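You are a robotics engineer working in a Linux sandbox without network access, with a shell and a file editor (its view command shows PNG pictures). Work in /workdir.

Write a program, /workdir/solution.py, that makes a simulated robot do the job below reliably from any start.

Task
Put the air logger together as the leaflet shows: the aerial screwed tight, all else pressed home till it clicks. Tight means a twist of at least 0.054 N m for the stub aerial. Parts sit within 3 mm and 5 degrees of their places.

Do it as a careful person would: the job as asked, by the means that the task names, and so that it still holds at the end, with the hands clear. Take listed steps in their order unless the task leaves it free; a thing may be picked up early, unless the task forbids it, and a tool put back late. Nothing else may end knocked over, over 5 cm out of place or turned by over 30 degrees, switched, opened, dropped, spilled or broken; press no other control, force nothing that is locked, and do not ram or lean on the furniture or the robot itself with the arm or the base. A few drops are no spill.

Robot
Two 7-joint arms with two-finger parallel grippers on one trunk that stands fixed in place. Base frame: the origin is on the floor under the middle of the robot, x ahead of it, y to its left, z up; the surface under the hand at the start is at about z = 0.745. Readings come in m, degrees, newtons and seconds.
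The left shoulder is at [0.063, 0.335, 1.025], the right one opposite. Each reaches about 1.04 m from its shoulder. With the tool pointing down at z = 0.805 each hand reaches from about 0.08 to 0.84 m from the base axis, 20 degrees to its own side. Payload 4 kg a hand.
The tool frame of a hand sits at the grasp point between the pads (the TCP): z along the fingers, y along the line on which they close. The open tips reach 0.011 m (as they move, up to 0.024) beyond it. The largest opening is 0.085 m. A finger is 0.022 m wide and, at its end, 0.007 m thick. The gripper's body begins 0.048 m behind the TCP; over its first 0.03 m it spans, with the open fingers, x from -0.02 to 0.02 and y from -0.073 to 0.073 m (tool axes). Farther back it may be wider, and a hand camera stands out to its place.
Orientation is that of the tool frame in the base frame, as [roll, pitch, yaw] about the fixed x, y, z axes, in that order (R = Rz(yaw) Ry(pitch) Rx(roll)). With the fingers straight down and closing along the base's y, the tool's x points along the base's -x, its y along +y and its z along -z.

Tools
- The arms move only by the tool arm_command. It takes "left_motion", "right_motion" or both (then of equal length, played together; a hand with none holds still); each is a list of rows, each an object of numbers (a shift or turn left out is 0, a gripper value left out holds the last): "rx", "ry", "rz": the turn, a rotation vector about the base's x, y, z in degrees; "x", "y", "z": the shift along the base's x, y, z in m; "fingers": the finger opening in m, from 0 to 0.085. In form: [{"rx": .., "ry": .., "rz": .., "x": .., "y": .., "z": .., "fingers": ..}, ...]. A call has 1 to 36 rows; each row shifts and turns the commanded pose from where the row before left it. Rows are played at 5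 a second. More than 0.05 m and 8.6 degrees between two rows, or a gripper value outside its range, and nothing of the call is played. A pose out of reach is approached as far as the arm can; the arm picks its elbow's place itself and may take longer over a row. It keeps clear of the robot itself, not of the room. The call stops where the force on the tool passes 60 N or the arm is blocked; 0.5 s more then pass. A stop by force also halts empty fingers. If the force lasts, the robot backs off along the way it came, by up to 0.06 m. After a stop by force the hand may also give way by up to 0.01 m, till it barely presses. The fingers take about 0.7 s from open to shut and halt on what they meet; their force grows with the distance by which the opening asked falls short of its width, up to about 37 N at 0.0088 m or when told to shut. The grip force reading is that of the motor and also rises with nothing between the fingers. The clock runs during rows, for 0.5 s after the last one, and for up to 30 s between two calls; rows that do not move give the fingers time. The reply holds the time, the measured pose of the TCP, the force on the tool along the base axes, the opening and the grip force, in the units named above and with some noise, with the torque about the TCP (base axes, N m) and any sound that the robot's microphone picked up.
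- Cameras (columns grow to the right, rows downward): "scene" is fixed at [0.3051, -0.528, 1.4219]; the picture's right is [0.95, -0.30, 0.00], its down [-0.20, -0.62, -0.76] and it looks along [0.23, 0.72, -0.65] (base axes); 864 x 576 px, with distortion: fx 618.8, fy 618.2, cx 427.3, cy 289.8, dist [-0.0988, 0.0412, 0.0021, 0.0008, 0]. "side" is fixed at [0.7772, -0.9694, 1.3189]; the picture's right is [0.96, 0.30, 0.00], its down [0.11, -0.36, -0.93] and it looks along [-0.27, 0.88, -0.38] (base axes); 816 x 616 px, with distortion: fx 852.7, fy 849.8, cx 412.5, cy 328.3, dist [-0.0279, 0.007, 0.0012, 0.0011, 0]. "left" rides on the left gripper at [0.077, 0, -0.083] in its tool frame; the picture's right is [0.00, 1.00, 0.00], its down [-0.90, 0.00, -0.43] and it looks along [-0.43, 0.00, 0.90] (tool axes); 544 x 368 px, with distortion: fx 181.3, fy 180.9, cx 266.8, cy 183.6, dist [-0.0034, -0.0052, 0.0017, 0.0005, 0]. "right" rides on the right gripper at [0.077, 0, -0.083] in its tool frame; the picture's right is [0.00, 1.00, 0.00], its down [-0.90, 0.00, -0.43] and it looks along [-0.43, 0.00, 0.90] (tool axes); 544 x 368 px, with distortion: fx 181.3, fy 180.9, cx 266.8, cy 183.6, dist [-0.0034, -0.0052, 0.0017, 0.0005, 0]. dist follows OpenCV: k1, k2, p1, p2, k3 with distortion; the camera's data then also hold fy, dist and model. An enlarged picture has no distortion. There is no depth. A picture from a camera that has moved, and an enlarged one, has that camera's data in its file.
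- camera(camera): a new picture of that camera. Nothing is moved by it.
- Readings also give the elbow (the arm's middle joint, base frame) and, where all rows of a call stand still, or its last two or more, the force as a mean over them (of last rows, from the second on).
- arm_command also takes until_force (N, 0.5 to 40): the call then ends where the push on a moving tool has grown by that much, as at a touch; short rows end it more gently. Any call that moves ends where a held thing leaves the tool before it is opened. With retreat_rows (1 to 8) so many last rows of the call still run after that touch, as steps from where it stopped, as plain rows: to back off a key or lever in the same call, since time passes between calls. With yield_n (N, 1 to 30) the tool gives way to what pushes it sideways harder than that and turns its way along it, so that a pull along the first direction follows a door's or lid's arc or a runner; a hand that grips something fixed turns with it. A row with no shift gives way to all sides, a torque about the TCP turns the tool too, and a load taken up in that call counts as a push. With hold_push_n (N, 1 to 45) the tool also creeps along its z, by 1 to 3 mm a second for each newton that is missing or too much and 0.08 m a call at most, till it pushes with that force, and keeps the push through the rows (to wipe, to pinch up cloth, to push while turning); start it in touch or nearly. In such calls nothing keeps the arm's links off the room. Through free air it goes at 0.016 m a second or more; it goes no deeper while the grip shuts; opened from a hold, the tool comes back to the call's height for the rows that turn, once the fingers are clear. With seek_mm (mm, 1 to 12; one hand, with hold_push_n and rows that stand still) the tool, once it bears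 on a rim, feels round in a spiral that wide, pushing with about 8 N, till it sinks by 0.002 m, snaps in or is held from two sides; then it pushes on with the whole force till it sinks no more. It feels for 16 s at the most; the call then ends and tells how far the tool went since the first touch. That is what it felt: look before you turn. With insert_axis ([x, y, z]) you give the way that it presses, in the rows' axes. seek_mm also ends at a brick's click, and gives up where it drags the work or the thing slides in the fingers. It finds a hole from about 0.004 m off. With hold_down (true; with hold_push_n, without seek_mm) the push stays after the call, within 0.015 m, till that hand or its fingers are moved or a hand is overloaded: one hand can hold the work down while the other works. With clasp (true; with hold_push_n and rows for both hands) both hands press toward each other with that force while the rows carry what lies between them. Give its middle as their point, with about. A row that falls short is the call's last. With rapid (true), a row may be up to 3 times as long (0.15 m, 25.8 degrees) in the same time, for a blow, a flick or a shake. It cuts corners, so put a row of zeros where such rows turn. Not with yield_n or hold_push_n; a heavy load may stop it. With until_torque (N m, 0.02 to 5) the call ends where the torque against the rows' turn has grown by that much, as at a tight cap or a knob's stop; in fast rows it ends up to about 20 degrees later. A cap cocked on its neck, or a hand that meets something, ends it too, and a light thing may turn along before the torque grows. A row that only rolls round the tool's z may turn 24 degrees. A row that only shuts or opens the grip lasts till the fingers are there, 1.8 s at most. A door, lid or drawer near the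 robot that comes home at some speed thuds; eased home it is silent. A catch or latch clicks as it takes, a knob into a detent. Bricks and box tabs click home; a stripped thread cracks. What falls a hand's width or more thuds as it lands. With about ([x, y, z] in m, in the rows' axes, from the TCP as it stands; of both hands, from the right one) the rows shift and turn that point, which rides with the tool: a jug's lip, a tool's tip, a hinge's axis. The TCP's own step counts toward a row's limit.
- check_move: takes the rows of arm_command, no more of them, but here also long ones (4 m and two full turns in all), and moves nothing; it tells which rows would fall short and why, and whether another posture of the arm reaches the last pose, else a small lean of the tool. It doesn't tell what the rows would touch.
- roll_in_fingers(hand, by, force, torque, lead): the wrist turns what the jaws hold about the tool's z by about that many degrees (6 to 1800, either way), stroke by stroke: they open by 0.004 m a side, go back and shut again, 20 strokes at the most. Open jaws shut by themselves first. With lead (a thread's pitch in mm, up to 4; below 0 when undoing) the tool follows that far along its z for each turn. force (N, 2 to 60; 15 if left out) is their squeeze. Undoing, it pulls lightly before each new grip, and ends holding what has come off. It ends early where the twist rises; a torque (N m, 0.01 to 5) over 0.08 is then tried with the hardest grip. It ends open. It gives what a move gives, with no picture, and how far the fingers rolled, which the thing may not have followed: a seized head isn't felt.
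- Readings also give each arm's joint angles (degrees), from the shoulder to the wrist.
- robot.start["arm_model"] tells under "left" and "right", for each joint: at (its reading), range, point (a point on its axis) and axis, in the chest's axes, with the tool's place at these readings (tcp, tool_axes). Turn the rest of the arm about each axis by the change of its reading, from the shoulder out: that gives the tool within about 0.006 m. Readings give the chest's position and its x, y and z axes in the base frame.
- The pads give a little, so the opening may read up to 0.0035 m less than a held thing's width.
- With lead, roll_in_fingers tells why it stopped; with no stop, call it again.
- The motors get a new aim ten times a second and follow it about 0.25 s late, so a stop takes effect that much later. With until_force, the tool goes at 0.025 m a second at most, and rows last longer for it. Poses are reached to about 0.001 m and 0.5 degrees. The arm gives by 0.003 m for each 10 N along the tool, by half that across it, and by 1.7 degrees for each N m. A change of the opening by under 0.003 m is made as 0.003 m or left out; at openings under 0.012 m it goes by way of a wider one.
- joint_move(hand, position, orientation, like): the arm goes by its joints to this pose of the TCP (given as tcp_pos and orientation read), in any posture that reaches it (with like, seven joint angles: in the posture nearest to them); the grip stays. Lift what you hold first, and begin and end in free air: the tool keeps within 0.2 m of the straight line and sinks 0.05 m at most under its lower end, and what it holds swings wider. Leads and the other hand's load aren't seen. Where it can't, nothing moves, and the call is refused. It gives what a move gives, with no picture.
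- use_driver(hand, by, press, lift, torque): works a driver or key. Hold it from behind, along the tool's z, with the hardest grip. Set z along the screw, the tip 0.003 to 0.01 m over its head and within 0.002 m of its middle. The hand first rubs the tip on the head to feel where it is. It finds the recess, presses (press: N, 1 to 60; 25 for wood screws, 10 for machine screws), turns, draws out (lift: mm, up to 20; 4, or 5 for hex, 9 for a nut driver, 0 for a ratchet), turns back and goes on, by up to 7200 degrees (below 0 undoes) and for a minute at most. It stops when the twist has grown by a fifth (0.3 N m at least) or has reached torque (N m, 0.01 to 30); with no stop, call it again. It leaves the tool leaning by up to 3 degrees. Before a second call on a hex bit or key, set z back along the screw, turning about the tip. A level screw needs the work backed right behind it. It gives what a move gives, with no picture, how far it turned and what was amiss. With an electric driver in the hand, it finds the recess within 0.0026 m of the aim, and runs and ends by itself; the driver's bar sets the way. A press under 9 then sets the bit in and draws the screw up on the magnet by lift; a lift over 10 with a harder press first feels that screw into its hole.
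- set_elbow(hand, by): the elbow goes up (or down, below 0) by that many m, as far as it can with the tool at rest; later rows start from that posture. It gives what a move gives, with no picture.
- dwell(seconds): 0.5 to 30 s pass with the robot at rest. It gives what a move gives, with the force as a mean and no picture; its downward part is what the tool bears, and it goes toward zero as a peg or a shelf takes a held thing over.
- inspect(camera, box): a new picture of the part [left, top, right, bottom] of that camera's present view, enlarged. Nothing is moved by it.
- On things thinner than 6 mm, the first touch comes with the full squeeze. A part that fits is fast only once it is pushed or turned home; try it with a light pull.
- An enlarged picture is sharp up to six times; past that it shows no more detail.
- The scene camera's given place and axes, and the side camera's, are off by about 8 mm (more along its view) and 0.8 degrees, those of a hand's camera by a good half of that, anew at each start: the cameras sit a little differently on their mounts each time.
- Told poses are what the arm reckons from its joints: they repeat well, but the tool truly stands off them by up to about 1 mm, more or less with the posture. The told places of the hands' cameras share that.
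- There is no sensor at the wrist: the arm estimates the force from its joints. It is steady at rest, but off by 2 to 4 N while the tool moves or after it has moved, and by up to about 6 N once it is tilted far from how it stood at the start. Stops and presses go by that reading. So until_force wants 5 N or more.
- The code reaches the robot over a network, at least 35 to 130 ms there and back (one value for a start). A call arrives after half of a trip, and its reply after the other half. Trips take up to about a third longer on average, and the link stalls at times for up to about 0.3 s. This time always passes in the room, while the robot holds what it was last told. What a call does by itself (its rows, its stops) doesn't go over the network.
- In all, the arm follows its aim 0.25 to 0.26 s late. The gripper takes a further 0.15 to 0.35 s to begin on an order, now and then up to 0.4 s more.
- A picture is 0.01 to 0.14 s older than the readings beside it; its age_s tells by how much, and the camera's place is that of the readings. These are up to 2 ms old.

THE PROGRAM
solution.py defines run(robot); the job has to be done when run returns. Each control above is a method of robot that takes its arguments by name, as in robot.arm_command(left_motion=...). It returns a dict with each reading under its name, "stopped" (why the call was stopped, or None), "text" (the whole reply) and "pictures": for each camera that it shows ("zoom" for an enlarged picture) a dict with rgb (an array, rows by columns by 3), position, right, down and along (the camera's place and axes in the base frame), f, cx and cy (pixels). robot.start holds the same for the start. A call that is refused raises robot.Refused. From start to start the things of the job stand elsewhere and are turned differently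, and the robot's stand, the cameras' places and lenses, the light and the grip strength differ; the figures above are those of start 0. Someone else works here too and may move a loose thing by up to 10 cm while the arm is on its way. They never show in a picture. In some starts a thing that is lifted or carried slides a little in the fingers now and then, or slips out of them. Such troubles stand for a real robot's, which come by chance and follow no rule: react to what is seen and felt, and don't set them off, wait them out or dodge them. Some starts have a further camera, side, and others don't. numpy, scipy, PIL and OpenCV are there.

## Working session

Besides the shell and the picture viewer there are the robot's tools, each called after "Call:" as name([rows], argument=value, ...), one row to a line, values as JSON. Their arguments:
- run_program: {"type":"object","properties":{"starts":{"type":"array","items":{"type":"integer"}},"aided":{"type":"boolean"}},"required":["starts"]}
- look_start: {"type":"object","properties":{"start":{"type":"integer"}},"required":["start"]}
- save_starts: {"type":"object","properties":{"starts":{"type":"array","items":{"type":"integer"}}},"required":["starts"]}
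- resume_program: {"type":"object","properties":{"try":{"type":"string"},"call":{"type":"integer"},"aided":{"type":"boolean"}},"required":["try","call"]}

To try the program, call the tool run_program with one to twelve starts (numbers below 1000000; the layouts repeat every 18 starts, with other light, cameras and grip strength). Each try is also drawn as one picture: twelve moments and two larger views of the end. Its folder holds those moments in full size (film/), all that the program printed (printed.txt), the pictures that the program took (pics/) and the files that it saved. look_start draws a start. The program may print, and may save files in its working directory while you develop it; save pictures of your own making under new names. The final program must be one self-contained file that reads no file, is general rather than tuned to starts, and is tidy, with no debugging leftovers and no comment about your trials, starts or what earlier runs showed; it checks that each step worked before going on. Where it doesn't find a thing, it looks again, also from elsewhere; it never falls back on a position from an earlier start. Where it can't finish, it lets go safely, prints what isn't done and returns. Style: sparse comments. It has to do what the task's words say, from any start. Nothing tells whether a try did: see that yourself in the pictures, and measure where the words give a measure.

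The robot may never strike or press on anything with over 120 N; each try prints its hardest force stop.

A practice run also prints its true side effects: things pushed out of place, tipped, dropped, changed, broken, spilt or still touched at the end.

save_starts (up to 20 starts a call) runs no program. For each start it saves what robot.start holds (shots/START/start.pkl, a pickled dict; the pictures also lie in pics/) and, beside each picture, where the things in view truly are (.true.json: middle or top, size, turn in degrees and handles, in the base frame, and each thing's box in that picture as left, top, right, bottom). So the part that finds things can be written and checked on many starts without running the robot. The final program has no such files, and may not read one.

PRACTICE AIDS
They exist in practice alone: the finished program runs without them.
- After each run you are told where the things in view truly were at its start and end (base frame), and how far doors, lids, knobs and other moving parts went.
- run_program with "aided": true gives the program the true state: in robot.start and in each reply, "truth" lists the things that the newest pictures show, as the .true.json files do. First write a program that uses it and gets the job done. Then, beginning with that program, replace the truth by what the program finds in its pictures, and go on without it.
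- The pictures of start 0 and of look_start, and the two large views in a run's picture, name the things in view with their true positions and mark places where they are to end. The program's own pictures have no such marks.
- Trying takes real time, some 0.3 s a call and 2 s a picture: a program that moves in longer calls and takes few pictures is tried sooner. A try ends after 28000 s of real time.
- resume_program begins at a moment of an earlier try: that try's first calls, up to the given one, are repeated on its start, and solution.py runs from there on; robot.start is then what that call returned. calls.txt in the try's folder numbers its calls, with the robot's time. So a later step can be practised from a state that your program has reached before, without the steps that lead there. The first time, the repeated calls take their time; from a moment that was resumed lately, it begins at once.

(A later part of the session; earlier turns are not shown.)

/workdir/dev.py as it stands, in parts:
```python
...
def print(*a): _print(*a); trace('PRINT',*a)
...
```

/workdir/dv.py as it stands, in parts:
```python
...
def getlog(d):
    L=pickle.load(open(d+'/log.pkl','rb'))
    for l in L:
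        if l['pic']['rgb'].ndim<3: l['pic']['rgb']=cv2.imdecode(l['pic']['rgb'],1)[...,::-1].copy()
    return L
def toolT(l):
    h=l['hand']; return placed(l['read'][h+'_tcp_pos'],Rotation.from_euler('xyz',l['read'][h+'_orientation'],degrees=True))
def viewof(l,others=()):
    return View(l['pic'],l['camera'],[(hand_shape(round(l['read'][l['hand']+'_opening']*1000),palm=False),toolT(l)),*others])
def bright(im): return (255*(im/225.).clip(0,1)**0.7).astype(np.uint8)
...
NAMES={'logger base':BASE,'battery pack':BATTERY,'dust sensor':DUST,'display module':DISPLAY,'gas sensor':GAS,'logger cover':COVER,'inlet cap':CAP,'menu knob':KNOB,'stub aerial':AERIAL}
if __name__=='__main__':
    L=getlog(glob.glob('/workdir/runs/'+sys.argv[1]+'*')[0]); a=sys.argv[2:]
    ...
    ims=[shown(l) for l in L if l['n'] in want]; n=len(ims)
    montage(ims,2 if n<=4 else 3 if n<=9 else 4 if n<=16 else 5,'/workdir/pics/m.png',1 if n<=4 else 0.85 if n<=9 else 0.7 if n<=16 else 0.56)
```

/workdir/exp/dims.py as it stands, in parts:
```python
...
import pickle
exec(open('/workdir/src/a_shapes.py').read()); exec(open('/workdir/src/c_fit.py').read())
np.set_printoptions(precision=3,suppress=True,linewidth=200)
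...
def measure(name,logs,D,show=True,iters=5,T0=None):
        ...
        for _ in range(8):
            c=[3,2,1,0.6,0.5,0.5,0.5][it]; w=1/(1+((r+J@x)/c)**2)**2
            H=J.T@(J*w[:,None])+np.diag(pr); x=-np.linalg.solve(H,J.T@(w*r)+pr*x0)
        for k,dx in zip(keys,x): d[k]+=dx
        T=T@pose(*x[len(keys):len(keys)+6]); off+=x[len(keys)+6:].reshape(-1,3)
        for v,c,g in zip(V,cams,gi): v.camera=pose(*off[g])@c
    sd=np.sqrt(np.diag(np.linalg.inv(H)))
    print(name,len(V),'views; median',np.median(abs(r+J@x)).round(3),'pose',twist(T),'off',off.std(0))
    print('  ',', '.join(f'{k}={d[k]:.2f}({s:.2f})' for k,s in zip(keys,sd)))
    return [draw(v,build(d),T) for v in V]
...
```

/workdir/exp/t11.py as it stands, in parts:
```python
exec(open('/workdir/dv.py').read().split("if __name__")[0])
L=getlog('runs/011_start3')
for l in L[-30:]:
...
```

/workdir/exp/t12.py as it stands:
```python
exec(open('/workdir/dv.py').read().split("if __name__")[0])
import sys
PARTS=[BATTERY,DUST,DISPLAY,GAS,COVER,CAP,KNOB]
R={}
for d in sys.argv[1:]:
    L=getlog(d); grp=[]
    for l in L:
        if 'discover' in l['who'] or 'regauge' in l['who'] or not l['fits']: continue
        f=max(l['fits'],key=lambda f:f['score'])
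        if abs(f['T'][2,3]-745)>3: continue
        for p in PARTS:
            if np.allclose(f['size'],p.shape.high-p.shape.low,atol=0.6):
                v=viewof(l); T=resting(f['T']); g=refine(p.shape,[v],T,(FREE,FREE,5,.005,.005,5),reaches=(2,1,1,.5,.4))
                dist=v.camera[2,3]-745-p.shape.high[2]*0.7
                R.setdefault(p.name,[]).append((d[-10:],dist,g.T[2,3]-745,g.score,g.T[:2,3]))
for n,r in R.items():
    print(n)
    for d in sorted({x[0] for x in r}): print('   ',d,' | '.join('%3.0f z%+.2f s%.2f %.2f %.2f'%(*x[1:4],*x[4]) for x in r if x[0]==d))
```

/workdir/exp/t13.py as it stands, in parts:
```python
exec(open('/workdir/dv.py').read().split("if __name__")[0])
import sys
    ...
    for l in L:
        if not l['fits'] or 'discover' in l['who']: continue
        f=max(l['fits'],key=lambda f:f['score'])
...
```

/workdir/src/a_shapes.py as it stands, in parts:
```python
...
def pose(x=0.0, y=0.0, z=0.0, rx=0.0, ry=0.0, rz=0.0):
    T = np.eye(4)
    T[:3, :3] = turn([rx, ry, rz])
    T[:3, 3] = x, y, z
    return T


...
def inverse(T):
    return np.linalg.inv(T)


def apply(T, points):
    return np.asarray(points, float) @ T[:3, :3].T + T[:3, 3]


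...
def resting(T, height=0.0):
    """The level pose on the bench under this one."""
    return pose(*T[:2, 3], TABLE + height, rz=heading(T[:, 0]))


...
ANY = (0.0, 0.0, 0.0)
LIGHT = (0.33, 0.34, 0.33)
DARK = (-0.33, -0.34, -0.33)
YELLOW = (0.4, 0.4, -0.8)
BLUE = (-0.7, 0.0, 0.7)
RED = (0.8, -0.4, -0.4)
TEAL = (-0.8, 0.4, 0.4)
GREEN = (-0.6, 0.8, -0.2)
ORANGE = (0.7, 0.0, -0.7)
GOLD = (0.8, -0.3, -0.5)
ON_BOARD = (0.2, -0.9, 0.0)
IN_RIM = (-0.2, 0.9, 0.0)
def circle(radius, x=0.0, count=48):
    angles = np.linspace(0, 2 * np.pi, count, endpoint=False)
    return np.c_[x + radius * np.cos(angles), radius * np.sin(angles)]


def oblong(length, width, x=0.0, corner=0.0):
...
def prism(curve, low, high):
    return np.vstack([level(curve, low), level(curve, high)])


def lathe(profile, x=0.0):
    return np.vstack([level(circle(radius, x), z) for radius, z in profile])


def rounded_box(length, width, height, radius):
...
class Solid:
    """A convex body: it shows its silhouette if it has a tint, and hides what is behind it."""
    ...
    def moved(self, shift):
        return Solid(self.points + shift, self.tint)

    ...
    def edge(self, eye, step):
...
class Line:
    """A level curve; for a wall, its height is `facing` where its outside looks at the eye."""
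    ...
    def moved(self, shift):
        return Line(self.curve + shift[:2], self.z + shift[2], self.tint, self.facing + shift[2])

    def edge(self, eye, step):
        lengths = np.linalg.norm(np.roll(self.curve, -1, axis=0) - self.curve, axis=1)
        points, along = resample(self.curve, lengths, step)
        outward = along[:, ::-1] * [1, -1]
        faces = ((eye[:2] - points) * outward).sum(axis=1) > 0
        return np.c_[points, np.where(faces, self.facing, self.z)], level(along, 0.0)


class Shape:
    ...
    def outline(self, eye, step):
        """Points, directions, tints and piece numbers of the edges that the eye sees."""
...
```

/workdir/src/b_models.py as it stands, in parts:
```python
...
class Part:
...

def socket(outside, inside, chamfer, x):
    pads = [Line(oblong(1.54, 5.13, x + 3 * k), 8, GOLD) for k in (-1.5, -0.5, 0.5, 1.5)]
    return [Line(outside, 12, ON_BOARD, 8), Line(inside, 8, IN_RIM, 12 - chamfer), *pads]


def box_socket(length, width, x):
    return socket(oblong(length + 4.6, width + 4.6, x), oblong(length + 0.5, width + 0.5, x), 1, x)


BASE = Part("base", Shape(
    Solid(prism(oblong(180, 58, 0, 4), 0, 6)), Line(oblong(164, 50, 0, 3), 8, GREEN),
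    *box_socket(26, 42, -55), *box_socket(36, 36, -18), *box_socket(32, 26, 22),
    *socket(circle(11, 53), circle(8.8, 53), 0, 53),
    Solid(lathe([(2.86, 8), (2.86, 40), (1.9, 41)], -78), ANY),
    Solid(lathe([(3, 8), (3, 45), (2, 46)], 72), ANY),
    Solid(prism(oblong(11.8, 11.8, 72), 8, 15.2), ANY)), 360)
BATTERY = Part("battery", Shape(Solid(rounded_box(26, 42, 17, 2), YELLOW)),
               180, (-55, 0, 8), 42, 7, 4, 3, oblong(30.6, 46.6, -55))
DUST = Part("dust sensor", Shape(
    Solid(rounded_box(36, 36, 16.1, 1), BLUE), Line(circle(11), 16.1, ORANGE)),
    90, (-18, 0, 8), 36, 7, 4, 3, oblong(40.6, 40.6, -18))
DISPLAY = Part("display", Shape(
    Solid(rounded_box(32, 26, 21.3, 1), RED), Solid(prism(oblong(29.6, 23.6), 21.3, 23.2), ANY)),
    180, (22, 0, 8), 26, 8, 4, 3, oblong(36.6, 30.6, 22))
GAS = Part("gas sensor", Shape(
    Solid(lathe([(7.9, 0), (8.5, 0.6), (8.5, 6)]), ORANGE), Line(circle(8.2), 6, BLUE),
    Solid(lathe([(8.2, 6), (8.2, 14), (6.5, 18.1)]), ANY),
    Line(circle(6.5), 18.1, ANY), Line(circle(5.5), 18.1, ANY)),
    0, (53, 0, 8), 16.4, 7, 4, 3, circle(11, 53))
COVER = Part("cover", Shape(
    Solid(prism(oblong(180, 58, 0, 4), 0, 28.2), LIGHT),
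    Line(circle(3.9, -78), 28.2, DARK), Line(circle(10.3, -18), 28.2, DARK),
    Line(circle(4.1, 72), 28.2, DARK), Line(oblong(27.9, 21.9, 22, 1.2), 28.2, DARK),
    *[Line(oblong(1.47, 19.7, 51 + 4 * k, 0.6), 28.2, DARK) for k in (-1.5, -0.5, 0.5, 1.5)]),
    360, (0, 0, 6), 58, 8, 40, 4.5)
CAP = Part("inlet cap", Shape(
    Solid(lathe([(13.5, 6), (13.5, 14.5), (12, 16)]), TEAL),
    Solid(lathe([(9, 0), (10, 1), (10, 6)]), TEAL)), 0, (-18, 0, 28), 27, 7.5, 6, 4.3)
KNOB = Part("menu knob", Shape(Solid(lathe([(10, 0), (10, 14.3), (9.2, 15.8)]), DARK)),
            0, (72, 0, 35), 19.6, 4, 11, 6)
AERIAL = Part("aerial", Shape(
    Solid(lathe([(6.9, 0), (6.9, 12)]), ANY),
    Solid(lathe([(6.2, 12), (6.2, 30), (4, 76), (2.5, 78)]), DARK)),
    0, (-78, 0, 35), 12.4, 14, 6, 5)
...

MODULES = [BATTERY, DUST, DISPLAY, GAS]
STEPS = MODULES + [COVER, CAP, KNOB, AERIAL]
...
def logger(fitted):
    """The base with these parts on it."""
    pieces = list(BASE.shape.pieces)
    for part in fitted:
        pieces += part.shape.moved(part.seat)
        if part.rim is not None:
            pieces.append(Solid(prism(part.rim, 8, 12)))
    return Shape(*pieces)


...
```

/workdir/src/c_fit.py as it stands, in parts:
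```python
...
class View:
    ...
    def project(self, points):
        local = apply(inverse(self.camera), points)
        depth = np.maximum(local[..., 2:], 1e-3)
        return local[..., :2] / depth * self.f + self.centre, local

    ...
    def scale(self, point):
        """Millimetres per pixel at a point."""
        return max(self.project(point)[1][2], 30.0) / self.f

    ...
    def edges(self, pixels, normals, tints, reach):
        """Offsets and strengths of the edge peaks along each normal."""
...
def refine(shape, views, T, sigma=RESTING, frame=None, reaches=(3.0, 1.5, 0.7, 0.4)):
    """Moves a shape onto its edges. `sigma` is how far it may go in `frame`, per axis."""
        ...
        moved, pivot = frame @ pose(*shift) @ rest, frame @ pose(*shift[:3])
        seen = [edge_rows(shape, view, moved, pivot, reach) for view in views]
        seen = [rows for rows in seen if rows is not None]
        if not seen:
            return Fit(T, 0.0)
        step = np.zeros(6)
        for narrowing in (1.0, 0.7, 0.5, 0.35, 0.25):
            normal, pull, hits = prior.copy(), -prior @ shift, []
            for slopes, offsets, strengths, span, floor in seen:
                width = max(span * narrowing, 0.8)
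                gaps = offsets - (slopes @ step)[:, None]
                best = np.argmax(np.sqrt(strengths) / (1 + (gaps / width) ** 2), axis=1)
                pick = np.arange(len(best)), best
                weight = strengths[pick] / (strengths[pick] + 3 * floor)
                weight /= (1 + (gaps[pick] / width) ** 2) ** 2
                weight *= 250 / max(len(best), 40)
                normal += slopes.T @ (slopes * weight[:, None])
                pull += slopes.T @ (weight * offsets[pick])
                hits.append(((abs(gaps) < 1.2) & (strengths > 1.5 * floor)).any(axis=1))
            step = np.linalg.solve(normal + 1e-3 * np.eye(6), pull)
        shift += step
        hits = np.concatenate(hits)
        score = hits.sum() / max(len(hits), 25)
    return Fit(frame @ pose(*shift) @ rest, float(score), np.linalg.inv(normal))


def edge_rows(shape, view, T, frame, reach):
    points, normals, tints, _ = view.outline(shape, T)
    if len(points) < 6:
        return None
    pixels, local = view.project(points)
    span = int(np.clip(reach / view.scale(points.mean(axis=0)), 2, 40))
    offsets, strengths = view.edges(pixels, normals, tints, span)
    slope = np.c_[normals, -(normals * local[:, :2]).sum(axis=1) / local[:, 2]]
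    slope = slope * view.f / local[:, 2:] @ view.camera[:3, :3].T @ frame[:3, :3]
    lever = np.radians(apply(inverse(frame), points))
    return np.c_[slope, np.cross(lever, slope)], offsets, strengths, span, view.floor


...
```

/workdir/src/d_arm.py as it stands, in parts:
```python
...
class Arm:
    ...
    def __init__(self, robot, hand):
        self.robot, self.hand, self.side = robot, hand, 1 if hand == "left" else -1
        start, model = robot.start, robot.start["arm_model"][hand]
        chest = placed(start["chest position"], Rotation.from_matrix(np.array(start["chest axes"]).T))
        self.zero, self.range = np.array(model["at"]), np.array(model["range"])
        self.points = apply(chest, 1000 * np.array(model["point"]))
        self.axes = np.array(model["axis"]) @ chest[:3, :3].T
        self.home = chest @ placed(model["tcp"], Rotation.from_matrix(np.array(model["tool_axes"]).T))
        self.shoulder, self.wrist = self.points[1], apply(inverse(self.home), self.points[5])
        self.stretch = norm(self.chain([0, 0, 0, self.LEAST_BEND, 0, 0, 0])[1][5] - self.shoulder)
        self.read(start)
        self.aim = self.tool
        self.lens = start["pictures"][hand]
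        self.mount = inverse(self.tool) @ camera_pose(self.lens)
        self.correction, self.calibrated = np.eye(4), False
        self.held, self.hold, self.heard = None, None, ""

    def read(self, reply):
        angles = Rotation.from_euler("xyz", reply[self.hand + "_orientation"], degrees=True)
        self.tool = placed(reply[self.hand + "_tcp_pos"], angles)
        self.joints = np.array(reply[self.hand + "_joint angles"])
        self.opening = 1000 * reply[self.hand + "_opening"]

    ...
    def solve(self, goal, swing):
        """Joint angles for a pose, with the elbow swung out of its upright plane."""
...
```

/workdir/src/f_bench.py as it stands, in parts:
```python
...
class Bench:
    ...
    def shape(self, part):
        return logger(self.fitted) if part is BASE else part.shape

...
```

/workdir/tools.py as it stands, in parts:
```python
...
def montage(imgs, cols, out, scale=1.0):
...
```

```bash
cd /workdir; cat > exp/dims2.py <<'EOF'
exec(open('/workdir/dv.py').read().split("if __name__")[0])
import sys
from scipy.spatial import cKDTree
def base(d):
    P=[Solid(prism(oblong(180,58,0,4),0,d['hp'])),Line(oblong(d['pl'],d['pw'],0,3),d['z'],GREEN)]
    for i in '123':
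        x,l,w=d['x'+i],d['l'+i],d['w'+i]
        P+=[Line(oblong(l+2*d['out'],w+2*d['out'],x),d['zr'],ON_BOARD,d['z']),Line(oblong(l+2*d['in'],w+2*d['in'],x),d['zf'],IN_RIM,d['zi'])]
    P+=[Line(circle(d['ro'],d['x4']),d['zr'],ON_BOARD,d['z']),Line(circle(d['ri'],d['x4']),d['zf'],IN_RIM,d['zi4'])]
    for i in '1234':
        for k in (-1.5,-.5,.5,1.5): P.append(Line(oblong(d['padl'],d['padw'],d['x'+i]+k*d['pitch']),d['zp'],GOLD))
    P+=[Solid(lathe([(d['ra'],8),(d['ra'],d['ha']-1),(d['ra']-1,d['ha'])],d['xa']),ANY),Solid(lathe([(d['rs'],8),(d['rs'],d['hs']-1),(d['rs']-1,d['hs'])],d['xs']),ANY)]
    P+=[Solid(prism(oblong(d['e'],d['e'],d['xs']),d['z'],d['he']),ANY)]
    return Shape(*P)
def cover(d):
    z=d['h']
    return Shape(Solid(prism(oblong(d['L'],d['W'],0,d['r']),0,z),LIGHT),Line(circle(d['ra'],d['xa']),z,DARK),Line(circle(d['rc'],d['xc']),z,DARK),Line(circle(d['rs'],d['xs']),z,DARK),
      Line(oblong(d['wl'],d['ww'],d['xw'],1.2),z,DARK),*[Line(oblong(d['sl'],d['sw'],d['xg']+k*d['p'],0.6),z,DARK) for k in(-1.5,-.5,.5,1.5)])
M={
BASE:(base,dict(hp=6,pl=164,pw=50,z=7,zf=7,zp=7,zr=11,zi=10,zi4=11,x1=-55,l1=26,w1=42,x2=-18,l2=36,w2=36,x3=22,l3=32,w3=26,out=2.3,ro=11,ri=8.8,x4=53,padl=1.54,padw=5.13,pitch=3,ra=2.86,ha=40,xa=-78,rs=3,hs=45,xs=72,e=11.8,he=14.2,**{'in':0.25}),'hp l1 w1 l2 w2 l3 w3 x2'),
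COVER:(cover,dict(L=180,W=58,r=4,h=28,ra=3.9,xa=-78,rc=10.3,xc=-18,rs=4.1,xs=72,wl=27.9,ww=21.9,xw=22,sl=1.47,sw=19.7,xg=51,p=4),''),
BATTERY:(lambda d:Shape(Solid(rounded_box(d['l'],d['w'],d['h'],d['r']),YELLOW)),dict(l=26,w=42,h=17,r=2),''),
DUST:(lambda d:Shape(Solid(rounded_box(d['l'],d['w'],d['h'],d['r']),BLUE),Line(circle(d['rf']),d['h'],ORANGE)),dict(l=36,w=36,h=16,r=1,rf=11),''),
DISPLAY:(lambda d:Shape(Solid(rounded_box(d['l'],d['w'],d['h'],d['r']),RED),Solid(prism(oblong(d['sl'],d['sw']),d['h'],d['H']),ANY)),dict(l=32,w=26,h=21.3,r=1,sl=29.6,sw=23.6,H=23.2),''),
GAS:(lambda d:Shape(Solid(lathe([(d['r']-0.6,0),(d['r'],0.6),(d['r'],d['h'])]),ORANGE),Line(circle(d['rc']),d['h'],BLUE),Solid(lathe([(d['rc'],d['h']),(d['rc'],d['hc']),(d['rt'],d['H'])]),ANY),Line(circle(d['rm']),d['H'],ANY),Line(circle(d['rt']),d['H'],ANY)),dict(r=8.5,h=6,rc=8.2,hc=14,rt=6.5,H=18.1,rm=5.5),''),
CAP:(lambda d:Shape(Solid(lathe([(d['r'],d['h']),(d['r'],d['hc']),(d['rt'],d['H'])]),TEAL),Solid(lathe([(d['rb']-1,0),(d['rb'],1),(d['rb'],d['h'])]),TEAL)),dict(r=13.5,h=6,hc=14.5,rt=12,H=16,rb=10),''),
KNOB:(lambda d:Shape(Solid(lathe([(d['r'],0),(d['r'],d['hc']),(d['rt'],d['H'])]),DARK)),dict(r=10,hc=14.3,rt=9.2,H=15.8),''),
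AERIAL:(lambda d:Shape(Solid(lathe([(d['r'],0),(d['r'],d['h'])]),ANY),Solid(lathe([(d['r1'],d['h']),(d['r1'],d['h1']),(d['r2'],d['h2']),(d['r3'],d['H'])]),DARK)),dict(r=6.9,h=12,r1=6.2,h1=30,r2=4,h2=76,r3=2.5,H=78),''),
}
def measure(part,items,iters=5,dz=-1.0):
    build,d,fixed=M[part]; d0=dict(d); d=dict(d); keys=[k for k in d if k not in fixed.split()]
    V=[];Ts=[]
    for l,T,others in items:
        v=viewof(l,others); v.camera=pose(z=dz)@v.camera; V.append(v); Ts.append(refine(build(d),[v],T).T)
    for it in range(iters):
        S=build(d); obs=[]
        for v,T in zip(V,Ts):
            P,n,tn,pc=v.outline(S,T,6.0)
            uv=v.project(P)[0]; R=int(np.clip([1.2,.8,.5,.4,.4,.4][it]/v.scale(P.mean(0)),2,20)); o,s=v.edges(uv,n,tn,R); b=np.argmax(np.sqrt(s)/(1+(o/(R/2))**2),1); i=np.arange(len(b)); ok=s[i,b]>2*v.floor
            obs.append((uv[ok]+o[i,b][ok,None]*n[ok],n[ok],pc[ok],P[ok],v.scale(P.mean(0))))
        def res(S,D=np.zeros(4)):
            out=[]
            for v,T,(e,n,pc,P0,sc) in zip(V,Ts,obs):
                T=T@pose(D[0],D[1],D[2],rz=D[3]); eye=apply(inverse(T),v.camera[:3,3]); r=np.zeros(len(e))
                for k in np.unique(pc):
                    P,_=S.edges[k].edge(eye,0.1); m=pc==k; uv=v.project(apply(T,P))[0]
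                    j=cKDTree(uv).query(v.project(P0[m])[0])[1]; r[m]=((e[m]-uv[j])*n[m]).sum(1)
                out.append(r*sc*6)
            return np.concatenate(out)
        r=res(S); J=[]
        for k in keys: J.append((res(build({**d,k:d[k]+0.03}))-r)/0.03)
        own=np.concatenate([np.full(len(o[0]),g) for g,o in enumerate(obs)])
        dk=[(res(S,np.eye(4)[k]*0.03)-r)/0.03 for k in range(4)]
        for g in range(len(V)):
            for k in range(4): J.append(dk[k]*(own==g))
        J=np.array(J).T; J[abs(J).max(1)>40]=0
        z0=0 if part is not AERIAL else 6
        pr=np.r_[np.full(len(keys),1/0.6**2),np.tile([1e-3,1e-3,1/0.08**2,1e-1],len(V))]
        x0=np.r_[[d[k]-d0[k] for k in keys],np.ravel([[0,0,T[2,3]-745-z0,0] for T in Ts])]; x=np.zeros(J.shape[1])
        for _ in range(8):
            c=[3,2,1.2,0.8,0.7,0.7,0.5][it]; w=1/(1+((r+J@x)/c)**2)**2
            H=J.T@(J*w[:,None])+np.diag(pr); x=-np.linalg.solve(H,J.T@(w*r)+pr*x0)
        for k,dx in zip(keys,x): d[k]+=dx
        Ts=[T@pose(*D[:3],rz=D[3]) for T,D in zip(Ts,x[len(keys):].reshape(-1,4))]
    print(part.name,len(V),'views; median mm',(np.median(abs(r+J@x))/6).round(3),'z',np.array([T[2,3]-745 for T in Ts]))
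    print('  ',', '.join(f'{k}={d[k]:.2f}' for k in keys))
    ims=[]
    for v,T,(l,_,_) in zip(V,Ts,items):
        img=bright(l['pic']['rgb']); P,n,t,_=v.outline(build(d),T)
        uv=v.project(P)[0]; o,s=v.edges(uv,n,t,4); hit=((abs(o)<max(1.2,.2/v.scale(P.mean(0))))&(s>1.5*v.floor)).any(1)
        for (a,b),h in zip(uv,hit): cv2.circle(img,(int(round(a)),int(round(b))),1,(0,255,0) if h else (255,0,0),-1)
        ims.append(img)
    return ims
if __name__=='__main__':
    Ls=[getlog('runs/'+d) for d in('018_start0','018_start1','018_start2','011_start3')]
    ims=[]
    for part in M:
        if len(sys.argv)>1 and not any(a in part.name for a in sys.argv[1:]): continue
        items=[]
        for L in Ls:
            stop=False
            for l in L:
                if 'confirm' in l['who']: stop=True
                if not l['fits'] or 'discover' in l['who'] or 'regauge' in l['who']: continue
                f=max(l['fits'],key=lambda f:f['score'])
                z0=6 if part is AERIAL else 0
                if abs(f['T'][2,3]-745-z0)>2.5 or not np.allclose(f['size'],part.shape.high-part.shape.low,atol=0.6): continue
                if part is BASE and (stop or l['camera'][2,3]>745+240 or 'calibrate' in l['who'] or l['camera'][2,3]<745+200): continue
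                others=[]
                if part is BASE:
                    nxt=[m for m in L if m['n']==l['n']+1 and m['fits']]
                    if nxt: others=[(BATTERY.shape,nxt[0]['fits'][0]['T'])]
                items.append((l,resting(f['T'],z0),others))
        if part is BASE:
            for L in Ls:
                items+=[(l,resting(max(l['fits'],key=lambda f:f['score'])['T']),[(BATTERY.shape,m['fits'][0]['T'])]) for l,m in zip(L,L[1:]) if 'land' in m['who'] and abs(m['fits'][0]['size'][1]-42)<1][:1]
        im=measure(part,items); ims+=im[-2:]
    montage(ims,4,'pics/m.png',0.7)
EOF
time python exp/dims2.py
```

```text
base 13 views; median mm 0.106 z [ 0.01 -0.03 -0.01  0.    0.02 -0.01  0.03 -0.   -0.    0.   -0.03  0.04 -0.03]
   pl=163.98, pw=50.11, z=7.06, zf=6.97, zp=6.99, zr=10.51, zi=9.98, zi4=10.55, x1=-54.97, x3=21.97, out=2.28, ro=11.03, ri=8.72, x4=52.97, padl=1.58, padw=5.28, pitch=3.04, ra=2.74, ha=40.07, xa=-77.91, rs=2.94, hs=44.60, xs=71.86, e=11.75, he=14.32, in=0.16
cover 9 views; median mm 0.031 z [-0.01  0.02  0.03  0.05  0.16 -0.06 -0.04 -0.11 -0.03]
   L=180.24, W=58.20, r=4.19, h=27.98, ra=3.82, xa=-78.05, rc=10.22, xc=-18.07, rs=3.96, xs=72.07, wl=27.79, ww=21.59, xw=22.01, sl=1.48, sw=19.18, xg=51.12, p=3.99
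battery 14 views; median mm 0.028 z [-0.03  0.04  0.1  -0.05  0.    0.02  0.08 -0.03 -0.01  0.12  0.1  -0.05 -0.08 -0.14]
   l=25.98, w=41.84, h=16.79, r=1.93
dust sensor 12 views; median mm 0.021 z [ 0.01  0.14  0.11 -0.04 -0.06  0.01  0.03  0.03  0.   -0.05 -0.1  -0.02]
   l=35.79, w=35.77, h=16.15, r=0.90, rf=10.97
display 14 views; median mm 0.022 z [ 0.04  0.07  0.02 -0.   -0.05 -0.   -0.1  -0.04 -0.01  0.03  0.12 -0.01 -0.08 -0.03]
   l=32.00, w=26.01, h=21.32, r=0.89, sl=30.04, sw=23.88, H=23.18
gas sensor 9 views; median mm 0.025 z [-0.01 -0.01 -0.   -0.   -0.03  0.03  0.   -0.01  0.05]
   r=8.48, h=5.94, rc=8.21, hc=13.28, rt=6.47, H=18.11, rm=5.51
inlet cap 9 views; median mm 0.026 z [-0.   -0.03  0.02 -0.   -0.    0.02  0.   -0.    0.01]
   r=13.43, h=5.94, hc=15.00, rt=12.00, H=16.00, rb=10.00
menu knob 12 views; median mm 0.075 z [ 0.    0.    0.02 -0.    0.   -0.   -0.   -0.01  0.01 -0.   -0.01  0.  ]
   r=9.95, hc=14.29, rt=9.44, H=15.47
aerial 9 views; median mm 0.036 z [5.99 6.   6.   6.   6.01 6.02 6.   6.   5.99]
   r=6.87, h=11.92, r1=6.19, h1=30.49, r2=4.01, h2=75.47, r3=2.52, H=77.81
real	1m20.081s
user	1m6.294s
sys	0m0.818s
```

```bash
cd /workdir; python - <<'EOF'
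import re
p='src/b_models.py'; s=open(p).read()
a=s.index('def socket('); b=s.index('MODULES =')
new='''def socket(outside, inside, chamfer, x):
    pads = [Line(oblong(1.56, 5.2, x + 3 * k), BOARD, GOLD) for k in (-1.5, -0.5, 0.5, 1.5)]
    return [Line(outside, RIM, ON_BOARD, BOARD), Line(inside, BOARD, IN_RIM, RIM - chamfer), *pads]


def box_socket(length, width, x):
    return socket(oblong(length + 4.6, width + 4.6, x), oblong(length + 0.4, width + 0.4, x), 0.5, x)


BOARD, SEAT, RIM = 7.0, 7.6, 10.5
BASE = Part("base", Shape(
    Solid(prism(oblong(180, 58, 0, 4), 0, 5)), Line(oblong(164, 50, 0, 3), BOARD, GREEN),
    *box_socket(26, 42, -55), *box_socket(36, 36, -18), *box_socket(32, 26, 22),
    *socket(circle(11, 53), circle(8.75, 53), 0, 53),
    Solid(lathe([(2.8, BOARD), (2.8, 39.1), (1.8, 40.1)], -78), ANY),
    Solid(lathe([(3, BOARD), (3, 44), (2, 45)], 72), ANY),
    Solid(prism(oblong(11.8, 11.8, 72), BOARD, 14.3), ANY)), 360)
BATTERY = Part("battery", Shape(Solid(rounded_box(26, 41.9, 16.85, 2), YELLOW)),
               180, (-55, 0, SEAT), 42, 7, 3, 2.4, oblong(30.6, 46.6, -55))
DUST = Part("dust sensor", Shape(
    Solid(rounded_box(35.85, 35.85, 16.1, 0.9), BLUE), Line(circle(11), 16.1, ORANGE)),
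    90, (-18, 0, SEAT), 36, 7, 3, 2.4, oblong(40.6, 40.6, -18))
DISPLAY = Part("display", Shape(
    Solid(rounded_box(32, 26, 21.3, 0.9), RED), Solid(prism(oblong(30, 23.9), 21.3, 23.2), ANY)),
    180, (22, 0, SEAT), 26, 8, 3, 2.4, oblong(36.6, 30.6, 22))
GAS = Part("gas sensor", Shape(
    Solid(lathe([(7.9, 0), (8.5, 0.6), (8.5, 6)]), ORANGE), Line(circle(8.2), 6, BLUE),
    Solid(lathe([(8.2, 6), (8.2, 13.5), (6.5, 18.1)]), ANY),
    Line(circle(6.5), 18.1, ANY), Line(circle(5.5), 18.1, ANY)),
    0, (53, 0, SEAT), 16.4, 7, 3, 2.4, circle(11, 53))
COVER = Part("cover", Shape(
    Solid(prism(oblong(180.1, 58.1, 0, 4.1), 0, 28), LIGHT),
    Line(circle(3.85, -78), 28, DARK), Line(circle(10.25, -18), 28, DARK),
    Line(circle(4, 72), 28, DARK), Line(oblong(27.8, 21.7, 22, 1.2), 28, DARK),
    *[Line(oblong(1.5, 19.3, 51 + 4 * k, 0.6), 28, DARK) for k in (-1.5, -0.5, 0.5, 1.5)]),
    360, (0, 0, 6), 58, 8, 40, 4.5)
CAP = Part("inlet cap", Shape(
    Solid(lathe([(13.45, 6), (13.45, 15), (12, 16)]), TEAL),
    Solid(lathe([(9, 0), (10, 1), (10, 6)]), TEAL)), 0, (-18, 0, 28.4), 27, 7.5, 6, 4)
KNOB = Part("menu knob", Shape(Solid(lathe([(9.95, 0), (9.95, 14.3), (9.4, 15.5)]), DARK)),
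            0, (72, 0, 35), 19.6, 4, 11, 6)
AERIAL = Part("aerial", Shape(
    Solid(lathe([(6.9, 0), (6.9, 12)]), ANY),
    Solid(lathe([(6.2, 12), (6.2, 30.5), (4, 75.5), (2.5, 77.8)]), DARK)),
    0, (-78, 0, 35), 12.4, 14, 6, 5)
HOLDER = Part("aerial holder", Shape(
    Solid(prism(oblong(50, 50), 0, 4)), Line(oblong(49.4, 49.4, 0, 1), 4.7, LIGHT)), 90)
PERCHED = Shape(*HOLDER.shape.pieces, *AERIAL.shape.moved((0, 0, 6)))

'''
s=s[:a]+new+s[b:]
s=s.replace('prism(part.rim, 8, 12)','prism(part.rim, BOARD, RIM)')
open(p,'w').write(s)
p='src/c_fit.py'; s=open(p).read()
s=s.replace('for slopes, offsets, strengths, span, floor in seen:','for slopes, offsets, strengths, span, floor, scale in seen:')
s=s.replace('hits.append(((abs(gaps) < 1.2) & (strengths > 1.5 * floor)).any(axis=1))','near = abs(gaps) < max(1.2, 0.2 / scale)\n                hits.append((near & (strengths > 1.5 * floor)).any(axis=1))')
s=s.replace('''    span = int(np.clip(reach / view.scale(points.mean(axis=0)), 2, 40))
''','''    scale = view.scale(points.mean(axis=0))
    span = int(np.clip(reach / scale, 2, 40))
''')
s=s.replace('offsets, strengths, span, view.floor','offsets, strengths, span, view.floor, scale')
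open(p,'w').write(s)
EOF
cat > exp/t14.py <<'EOF'
exec(open('/workdir/dv.py').read().split("if __name__")[0])
import sys
def draw(l,v,S,f,txt=''):
    img=bright(l['pic']['rgb']); P,n,t,_=v.outline(S,f.T)
    uv=v.project(P)[0]; o,s=v.edges(uv,n,t,4); hit=((abs(o)<max(1.2,.2/v.scale(P.mean(0))))&(s>1.5*v.floor)).any(1)
    for (a,b),h in zip(uv,hit): cv2.circle(img,(int(round(a)),int(round(b))),1,(0,255,0) if h else (255,0,0),-1)
    cv2.putText(img,'%d %.2f %s'%(l['n'],f.score,txt),(3,16),0,0.55,(255,255,0),1)
    return img
if __name__=='__main__':
    L=getlog('runs/018_start2'); ims=[]; byn={l['n']:l for l in L}
    for n,k,held,m in((45,0,BATTERY,46),(69,1,DUST,67),(85,1,DUST,86),(112,2,DISPLAY,113)):
        l=byn[n]; g=byn[m]; H=toolT(l)@inverse(toolT(g))@g['fits'][0]['T']
        v=viewof(l,[(held.shape,H)]); v.camera=pose(z=-1)@v.camera; S=logger(tuple(STEPS[:k]))
        f=refine(S,[v],resting(max(l['fits'],key=lambda f:f['score'])['T'])); ims.append(draw(l,v,S,f))
    montage(ims,2,'pics/m.png',1.2)
EOF
python exp/t14.py
```

```text
(no output)
```

View /workdir/pics/m.png

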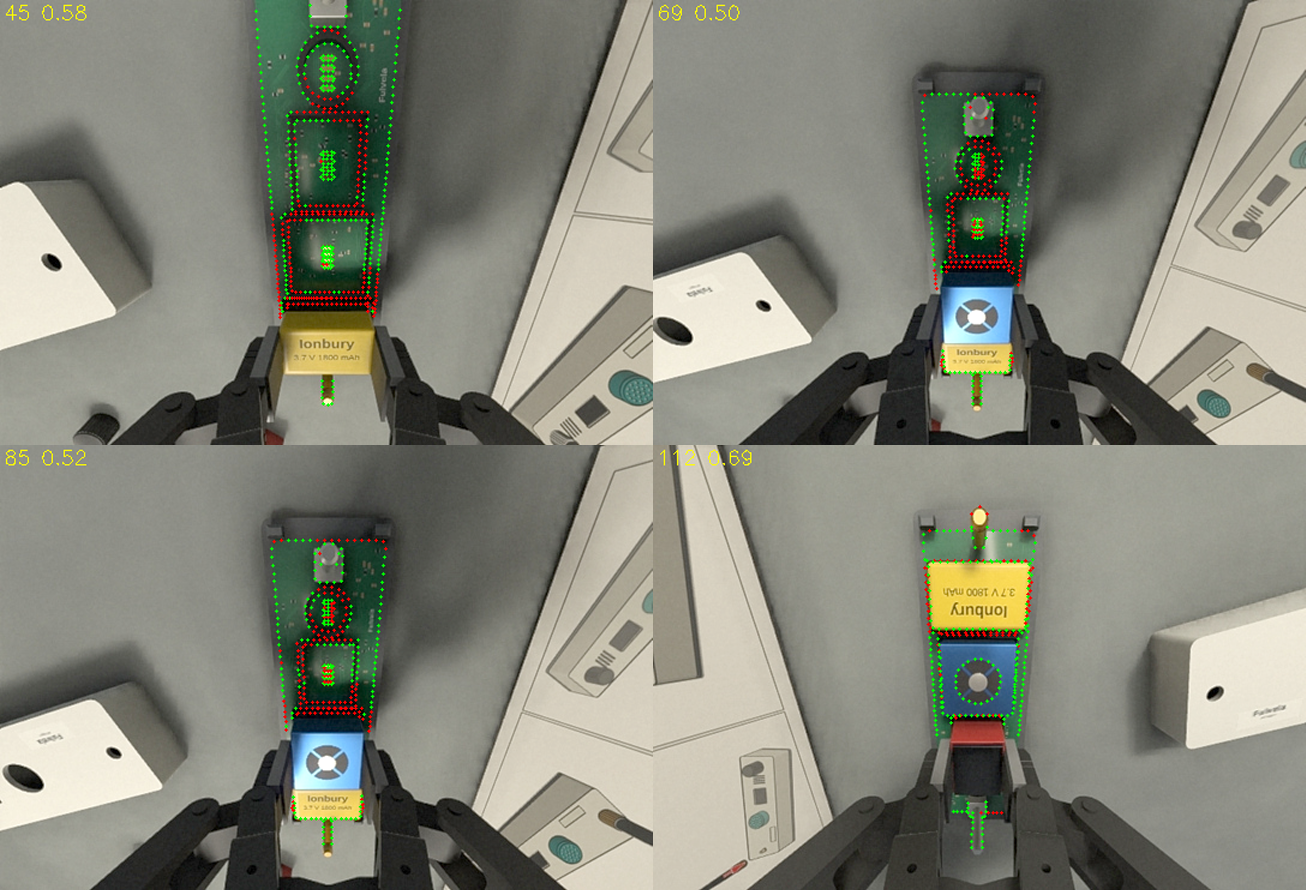

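```bash
cd /workdir; sed -i 's/v=viewof(l); T=resting/v=viewof(l); v.camera=pose(z=-1)@v.camera; T=resting/' exp/t12.py; python exp/t12.py runs/018_start? runs/011_start3 | cut -c1-200
```

```text
battery
    011_start3 216 z-1.15 s0.99 381.79 335.04 | 116 z-0.32 s0.95 382.14 334.76 |  95 z-0.51 s1.00 381.99 334.85
    018_start0 218 z-0.58 s1.00 347.37 227.47 | 120 z+0.03 s1.00 347.98 227.33 |  98 z+0.21 s1.00 348.03 226.64
    018_start1 221 z-0.80 s1.00 525.64 15.05 | 122 z+0.00 s0.00 525.65 15.09 | 220 z+0.05 s1.00 589.48 38.64 | 123 z+0.12 s1.00 589.51 38.97 | 101 z-0.10 s1.00 589.73 39.26
    018_start2 226 z-0.54 s1.00 403.57 360.89 | 127 z+0.24 s1.00 404.07 360.98 | 106 z+0.26 s1.00 403.80 361.07
dust sensor
    011_start3 216 z-0.96 s1.00 333.07 111.36 | 117 z-0.40 s0.99 333.18 111.53 |  97 z-0.12 s0.98 333.15 111.25
    018_start0 220 z-0.34 s0.99 484.49 378.79 | 121 z+0.17 s0.98 484.87 378.50 | 100 z+0.15 s0.97 484.69 378.28
    018_start1 222 z-1.15 s0.98 368.61 372.60 | 123 z-0.33 s0.99 369.05 372.63 | 102 z-0.06 s0.98 369.85 371.98
    018_start2 227 z-0.14 s0.99 471.91 423.70 | 128 z-0.09 s0.98 471.95 423.66 | 107 z-0.08 s0.97 471.98 423.38
display
    011_start3 211 z-0.02 s0.97 336.18 31.61 | 121 z-0.23 s1.00 336.23 31.55 |  94 z-0.08 s0.94 335.94 31.56
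    018_start0 217 z+0.40 s0.89 373.31 337.18 | 124 z+0.22 s1.00 373.15 337.25 | 216 z+0.29 s0.79 373.20 337.32 | 124 z-0.01 s1.00 373.44 337.21 |  96 z-0.16 s0.89 372.83 337.01
    018_start1 219 z+0.04 s1.00 485.99 283.73 | 126 z-0.31 s1.00 485.77 283.99 |  99 z-0.14 s0.91 485.61 283.58
    018_start2 224 z-0.26 s0.90 546.47 95.40 | 131 z+0.16 s0.94 546.59 95.18 | 104 z+0.52 s0.96 546.78 95.31
gas sensor
    011_start3 215 z-0.02 s0.87 374.16 231.87 | 119 z-0.12 s0.94 374.29 231.96 |  96 z+0.25 s0.97 374.19 231.65
    018_start0 219 z-0.76 s0.87 686.66 234.33 | 122 z-0.15 s0.92 687.18 234.25 |  99 z-0.04 s0.98 686.90 234.43
    018_start1 222 z-0.18 s0.86 417.70 283.00 | 124 z-0.40 s0.93 417.93 282.92 | 103 z+0.19 s0.95 417.72 282.71
cover
    011_start3 208 z-0.03 s1.00 349.33 -101.07 | 118 z-0.10 s0.99 349.16 -101.07 |  86 z-0.00 s0.99 349.42 -101.08
    018_start0 208 z+0.02 s1.00 473.21 3.36 | 120 z+0.15 s0.93 473.42 3.16 |  88 z+0.07 s0.95 474.32 2.13
    018_start1 211 z+0.20 s1.00 292.32 99.88 | 124 z+0.27 s0.99 292.70 99.76 |  92 z-0.06 s1.00 292.48 99.52
inlet cap
    011_start3 216 z-0.05 s0.96 529.84 249.30 | 119 z-0.11 s1.00 529.88 249.25 |  99 z+0.06 s0.77 529.88 249.58
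    018_start0 221 z-0.32 s0.94 524.23 -172.55 | 121 z-0.38 s0.98 524.28 -172.83 | 101 z+0.21 s0.71 524.41 -173.20
    018_start1 223 z-0.41 s0.96 299.91 -69.89 | 124 z-0.10 s0.98 299.97 -70.21 | 103 z+0.26 s0.76 299.78 -70.25
menu knob
    011_start3 216 z-0.74 s0.87 519.44 -152.07 | 118 z-0.50 s0.86 519.79 -152.27 |  93 z+0.18 s0.86 519.92 -151.90
    018_start0 219 z-0.98 s0.97 348.60 -63.32 | 122 z-0.15 s0.92 348.75 -63.45 |  97 z+0.62 s0.89 349.30 -63.14 | 217 z-1.17 s0.98 348.18 -53.18 | 121 z-0.13 s0.81 348.46 -53.18 |  97 z+0.13 s0.90 348
    018_start1 221 z-0.65 s0.98 286.63 -18.63 | 124 z-0.54 s0.78 286.35 -18.93 | 100 z+0.34 s0.89 285.97 -18.94
```

```bash
cd /workdir; grep -B8 -A6 -E 'left the tool' runs/*/trace.txt | cut -c1-330 | head -80
```

```text
runs/018_start0/trace.txt-recheck menu knob 0.92 [348.6  -63.32 745.     0.     0.     0.98] [0.64 0.28 0.29] true-est [ 0.4  -0.68  0.1 ] tilt 0
runs/018_start0/trace.txt-  [204] 323s fetch/pick l [348.7 -62.8 796.3] [-179.8, 0.0, -59.0] o=34.9 F=[0.6, 0.8, 0.5]    
runs/018_start0/trace.txt-recheck menu knob 0.8 [348.5  -62.98 745.     0.     0.     4.56] [-0.1   0.35  3.58] true-est [ 0.5  -1.02  0.1 ] tilt 0
runs/018_start0/trace.txt-  [206] 325s fetch/pick l [348.9 -62.6 772.4] [-179.8, 0.2, -55.5] o=34.9 F=[0.1, 1.0, 2.0] {'until_force': 12}   
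runs/018_start0/trace.txt-  [207] 326s pick/fingers l [349.  -62.6 772.5] [-179.8, 0.2, -55.5] o=19.9 F=[0.2, 1.0, 1.4]    
runs/018_start0/trace.txt-grip 0.43 [-0.02  0.1   0.45 -0.35  0.05  7.31] true-est [ 0.25 -2.08  1.1 ] tilt 2
runs/018_start0/trace.txt-  [209] 327s fetch/pick l [349.  -62.5 792.5] [-179.9, 0.1, -55.4] o=19.9 F=[-0.1, -0.4, -2.2]    
runs/018_start0/trace.txt-  [210] 328s pick/rise l [349.1 -62.4 883.2] [-179.8, 0.1, -55.5] o=12.4 F=[-0.1, 0.0, -1.4]    {'heard': 'thud'}
runs/018_start0/trace.txt:  [211] 329s fit/travel l [349.2 -62.4 883.1] [-179.9, 0.2, -55.5] o=0.0 F=[0.0, -0.2, -1.6]  q=[ 66  34  20  92 -13  56  13] LIKE [ 33.  30.  20. 100. -13.  52. -38.] STOP stopped (left hand): the held thing left the tool; the commanded pose is now the measured one 
runs/018_start0/trace.txt-PRINT menu knob: it slipped out of the fingers
runs/018_start0/trace.txt-  [212] 330s recover/rise l [348.8 -62.2 894.8] [-179.9, 0.1, -55.5] o=0.0 F=[1.1, -0.8, -2.1]    
runs/018_start0/trace.txt-  [213] 332s survey/travel l [ 379.6  250.3 1039.8] [-179.9, 0.1, 0.2] o=0.0 F=[0.2, 0.3, -1.2]  q=[ 34   4  22 104  -1  72 -12]  
runs/018_start0/trace.txt-  [215] 334s survey/travel l [ 570.5  250.  1039.6] [-179.8, -0.1, 0.1] o=0.0 F=[-0.4, -0.1, 0.2]  q=[20 30 19 69 -9 83 -2]  
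runs/018_start0/trace.txt-  [217] 337s survey/travel l [ 570.    -0.6 1039.8] [-179.8, -0.1, 0.1] o=0.0 F=[0.1, 2.1, -0.5]  q=[ 40  45  21  42 -14  95 -26]  
runs/018_start0/trace.txt-  [219] 339s survey/travel l [ 379.8   -0.3 1040.2] [179.9, 0.0, 0.1] o=0.0 F=[0.3, -0.4, -0.3]  q=[ 59  21  19  82  -7  78 -39]  
```

```bash
cd /workdir; ls runs/018_start0; cat runs/018_start0/printed.txt; sed -n 1,12p runs/018_start0/calls.txt | cut -c1-250; grep -n "screw\|stroke\|roll" runs/018_start0/trace.txt | cut -c1-260 | tail -32
```

```text
calls.txt
film
film.png
log.pkl
pics
printed.txt
solution.py
trace.txt
display: the display is not where it was
menu knob: it slipped out of the fingers
real 810 cpu 38 pictures 114
1 6.1 s joint_move
2 14.2 s joint_move
3 14.3 s inspect
4 16.7 s joint_move
5 16.8 s inspect
6 19.6 s joint_move
7 19.7 s inspect
8 22.5 s joint_move
9 22.5 s inspect
10 27.1 s joint_move
11 27.2 s inspect
12 35.8 s joint_move
373:  [337] 517s screw/stroke l [612.4 257.8 819.1] [179.9, 0.2, 170.0] o=12.4 F=[-3.9, 0.5, 10.3]    
374:  [338] 522s screw/stroke l [613.3 257.9 818.7] [180.0, -0.1, 26.0] o=12.4 F=[-1.2, -0.1, 9.9]    
375:  [339] 523s screw/stroke l [612.9 258.4 818.7] [-179.9, 0.0, 26.0] o=12.4 F=[2.0, -0.2, 0.5]    
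376:  [340] 524s stroke/fingers l [612.8 257.2 818.6] [-179.9, 0.0, 26.0] o=21.2 F=[0.5, 0.1, 0.4]    
377:  [341] 528s screw/roll l [612.5 258.  818.6] [-179.8, 0.0, 170.1] o=21.2 F=[-0.5, 1.0, -0.7]    
378:  [342] 529s fit/screw l [612.6 257.9 818.9] [-179.7, 0.0, 170.0] o=21.2 F=[-0.5, 1.1, -0.6]    
379:stroke 1296 [  42.5   73.4   86.6   81.8  -73.2   89.3 -131.3] seat err [-0.03  0.22  0.  ] tilt 0
380:  [343] 530s stroke/fingers l [612.7 257.9 818.9] [-179.9, 0.0, 170.1] o=12.0 F=[0.6, 2.4, -0.6]    
381:  [344] 530s screw/stroke l [612.7 258.  818.9] [-179.8, 0.1, 170.1] o=12.0 F=[-3.0, 1.6, 9.3]    
382:  [345] 535s screw/stroke l [612.6 257.8 817.8] [180.0, -0.2, 25.9] o=12.0 F=[-2.0, 2.0, 8.6]    
383:  [346] 538s screw/stroke l [612.5 257.7 818.3] [180.0, -0.3, 25.9] o=12.0 F=[-0.2, 1.1, -0.2]    
384:  [347] 539s stroke/fingers l [612.6 257.6 818.3] [-179.6, 0.1, 25.9] o=21.2 F=[0.1, 1.2, -0.7]    
385:  [348] 543s screw/roll l [612.5 257.9 818.6] [-179.9, 0.1, 170.2] o=21.2 F=[-0.3, 2.5, -0.7]    
386:  [349] 544s fit/screw l [612.4 257.8 818.4] [180.0, 0.0, 170.1] o=21.2 F=[-0.4, 2.5, -0.8]    
387:stroke 1440 [  42.8   74.3   88.    82.   -74.3   90.3 -131.1] seat err [-0.03  0.22  0.  ] tilt 0
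388:  [350] 545s stroke/fingers l [612.4 257.7 818.5] [180.0, 0.0, 170.1] o=12.4 F=[-0.4, 2.4, -0.8]    
389:  [351] 546s screw/stroke l [612.4 257.7 818.4] [-179.9, 0.1, 170.1] o=12.4 F=[-3.1, 2.3, 9.5]    
390:  [352] 550s screw/stroke l [614.  257.9 816.6] [-179.9, -0.3, 26.1] o=12.4 F=[-0.2, 1.5, 7.7]    
391:  [353] 552s screw/stroke l [612.6 257.1 818.2] [-179.9, -0.2, 25.9] o=12.4 F=[0.3, 0.7, -0.4]    
392:  [354] 554s stroke/fingers l [612.7 258.1 818.3] [-179.9, -0.2, 25.9] o=21.2 F=[1.1, 0.5, 0.0]    
393:  [355] 557s screw/roll l [612.6 258.  817.7] [180.0, 0.0, 169.9] o=21.2 F=[-1.2, -0.3, -0.3]    
394:  [356] 558s fit/screw l [612.8 257.9 818.2] [180.0, 0.1, 169.8] o=21.2 F=[-1.2, -0.6, -0.2]    
395:stroke 1584 [  42.8   75.2   89.3   81.9  -75.3   91.4 -130.6] seat err [ 0.48 -0.27  0.  ] tilt 0
396:  [357] 570s fit/screw l [612.4 257.5 818.2] [-180.0, 0.0, 169.4] o=18.9 F=[0.1, 0.1, 0.1] {'by': 12, 'force': 30, 'torque': 0.07, 'lead': 1.0}  STOP the twist at the wrist rose to the torque asked for {'fingers rolled': 1.0, 'strokes': 2}
397:roll the twist at the wrist rose to the torque asked for
398:  [358] 571s fit/screw l [612.7 257.6 818.1] [-179.8, 0.1, 140.3] o=18.9 F=[0.8, 1.6, 0.5]    
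399:  [359] 572s stroke/fingers l [612.6 257.4 818.3] [-179.8, 0.1, 140.3] o=12.0 F=[0.6, 1.6, 0.3]    
400:  [360] 573s screw/stroke l [612.6 257.4 818.2] [-179.8, 0.1, 140.3] o=12.0 F=[-1.9, 1.7, 10.1]    
401:  [361] 575s screw/stroke l [612.9 256.7 816.9] [-180.0, 0.3, 116.4] o=12.4 F=[-3.0, -0.1, 7.4]    
402:  [362] 576s screw/stroke l [613.3 257.8 818.5] [179.7, 0.1, 116.3] o=12.4 F=[0.1, 1.3, -1.8]    
403:  [363] 578s stroke/fingers l [613.4 257.7 818.5] [-179.9, -0.2, 116.3] o=21.2 F=[0.0, 0.8, -1.4]    
404:  [364] 580s fit/screw l [612.8 257.4 893.3] [180.0, -0.1, 116.4] o=21.2 F=[-0.8, 0.9, -0.4]    
```

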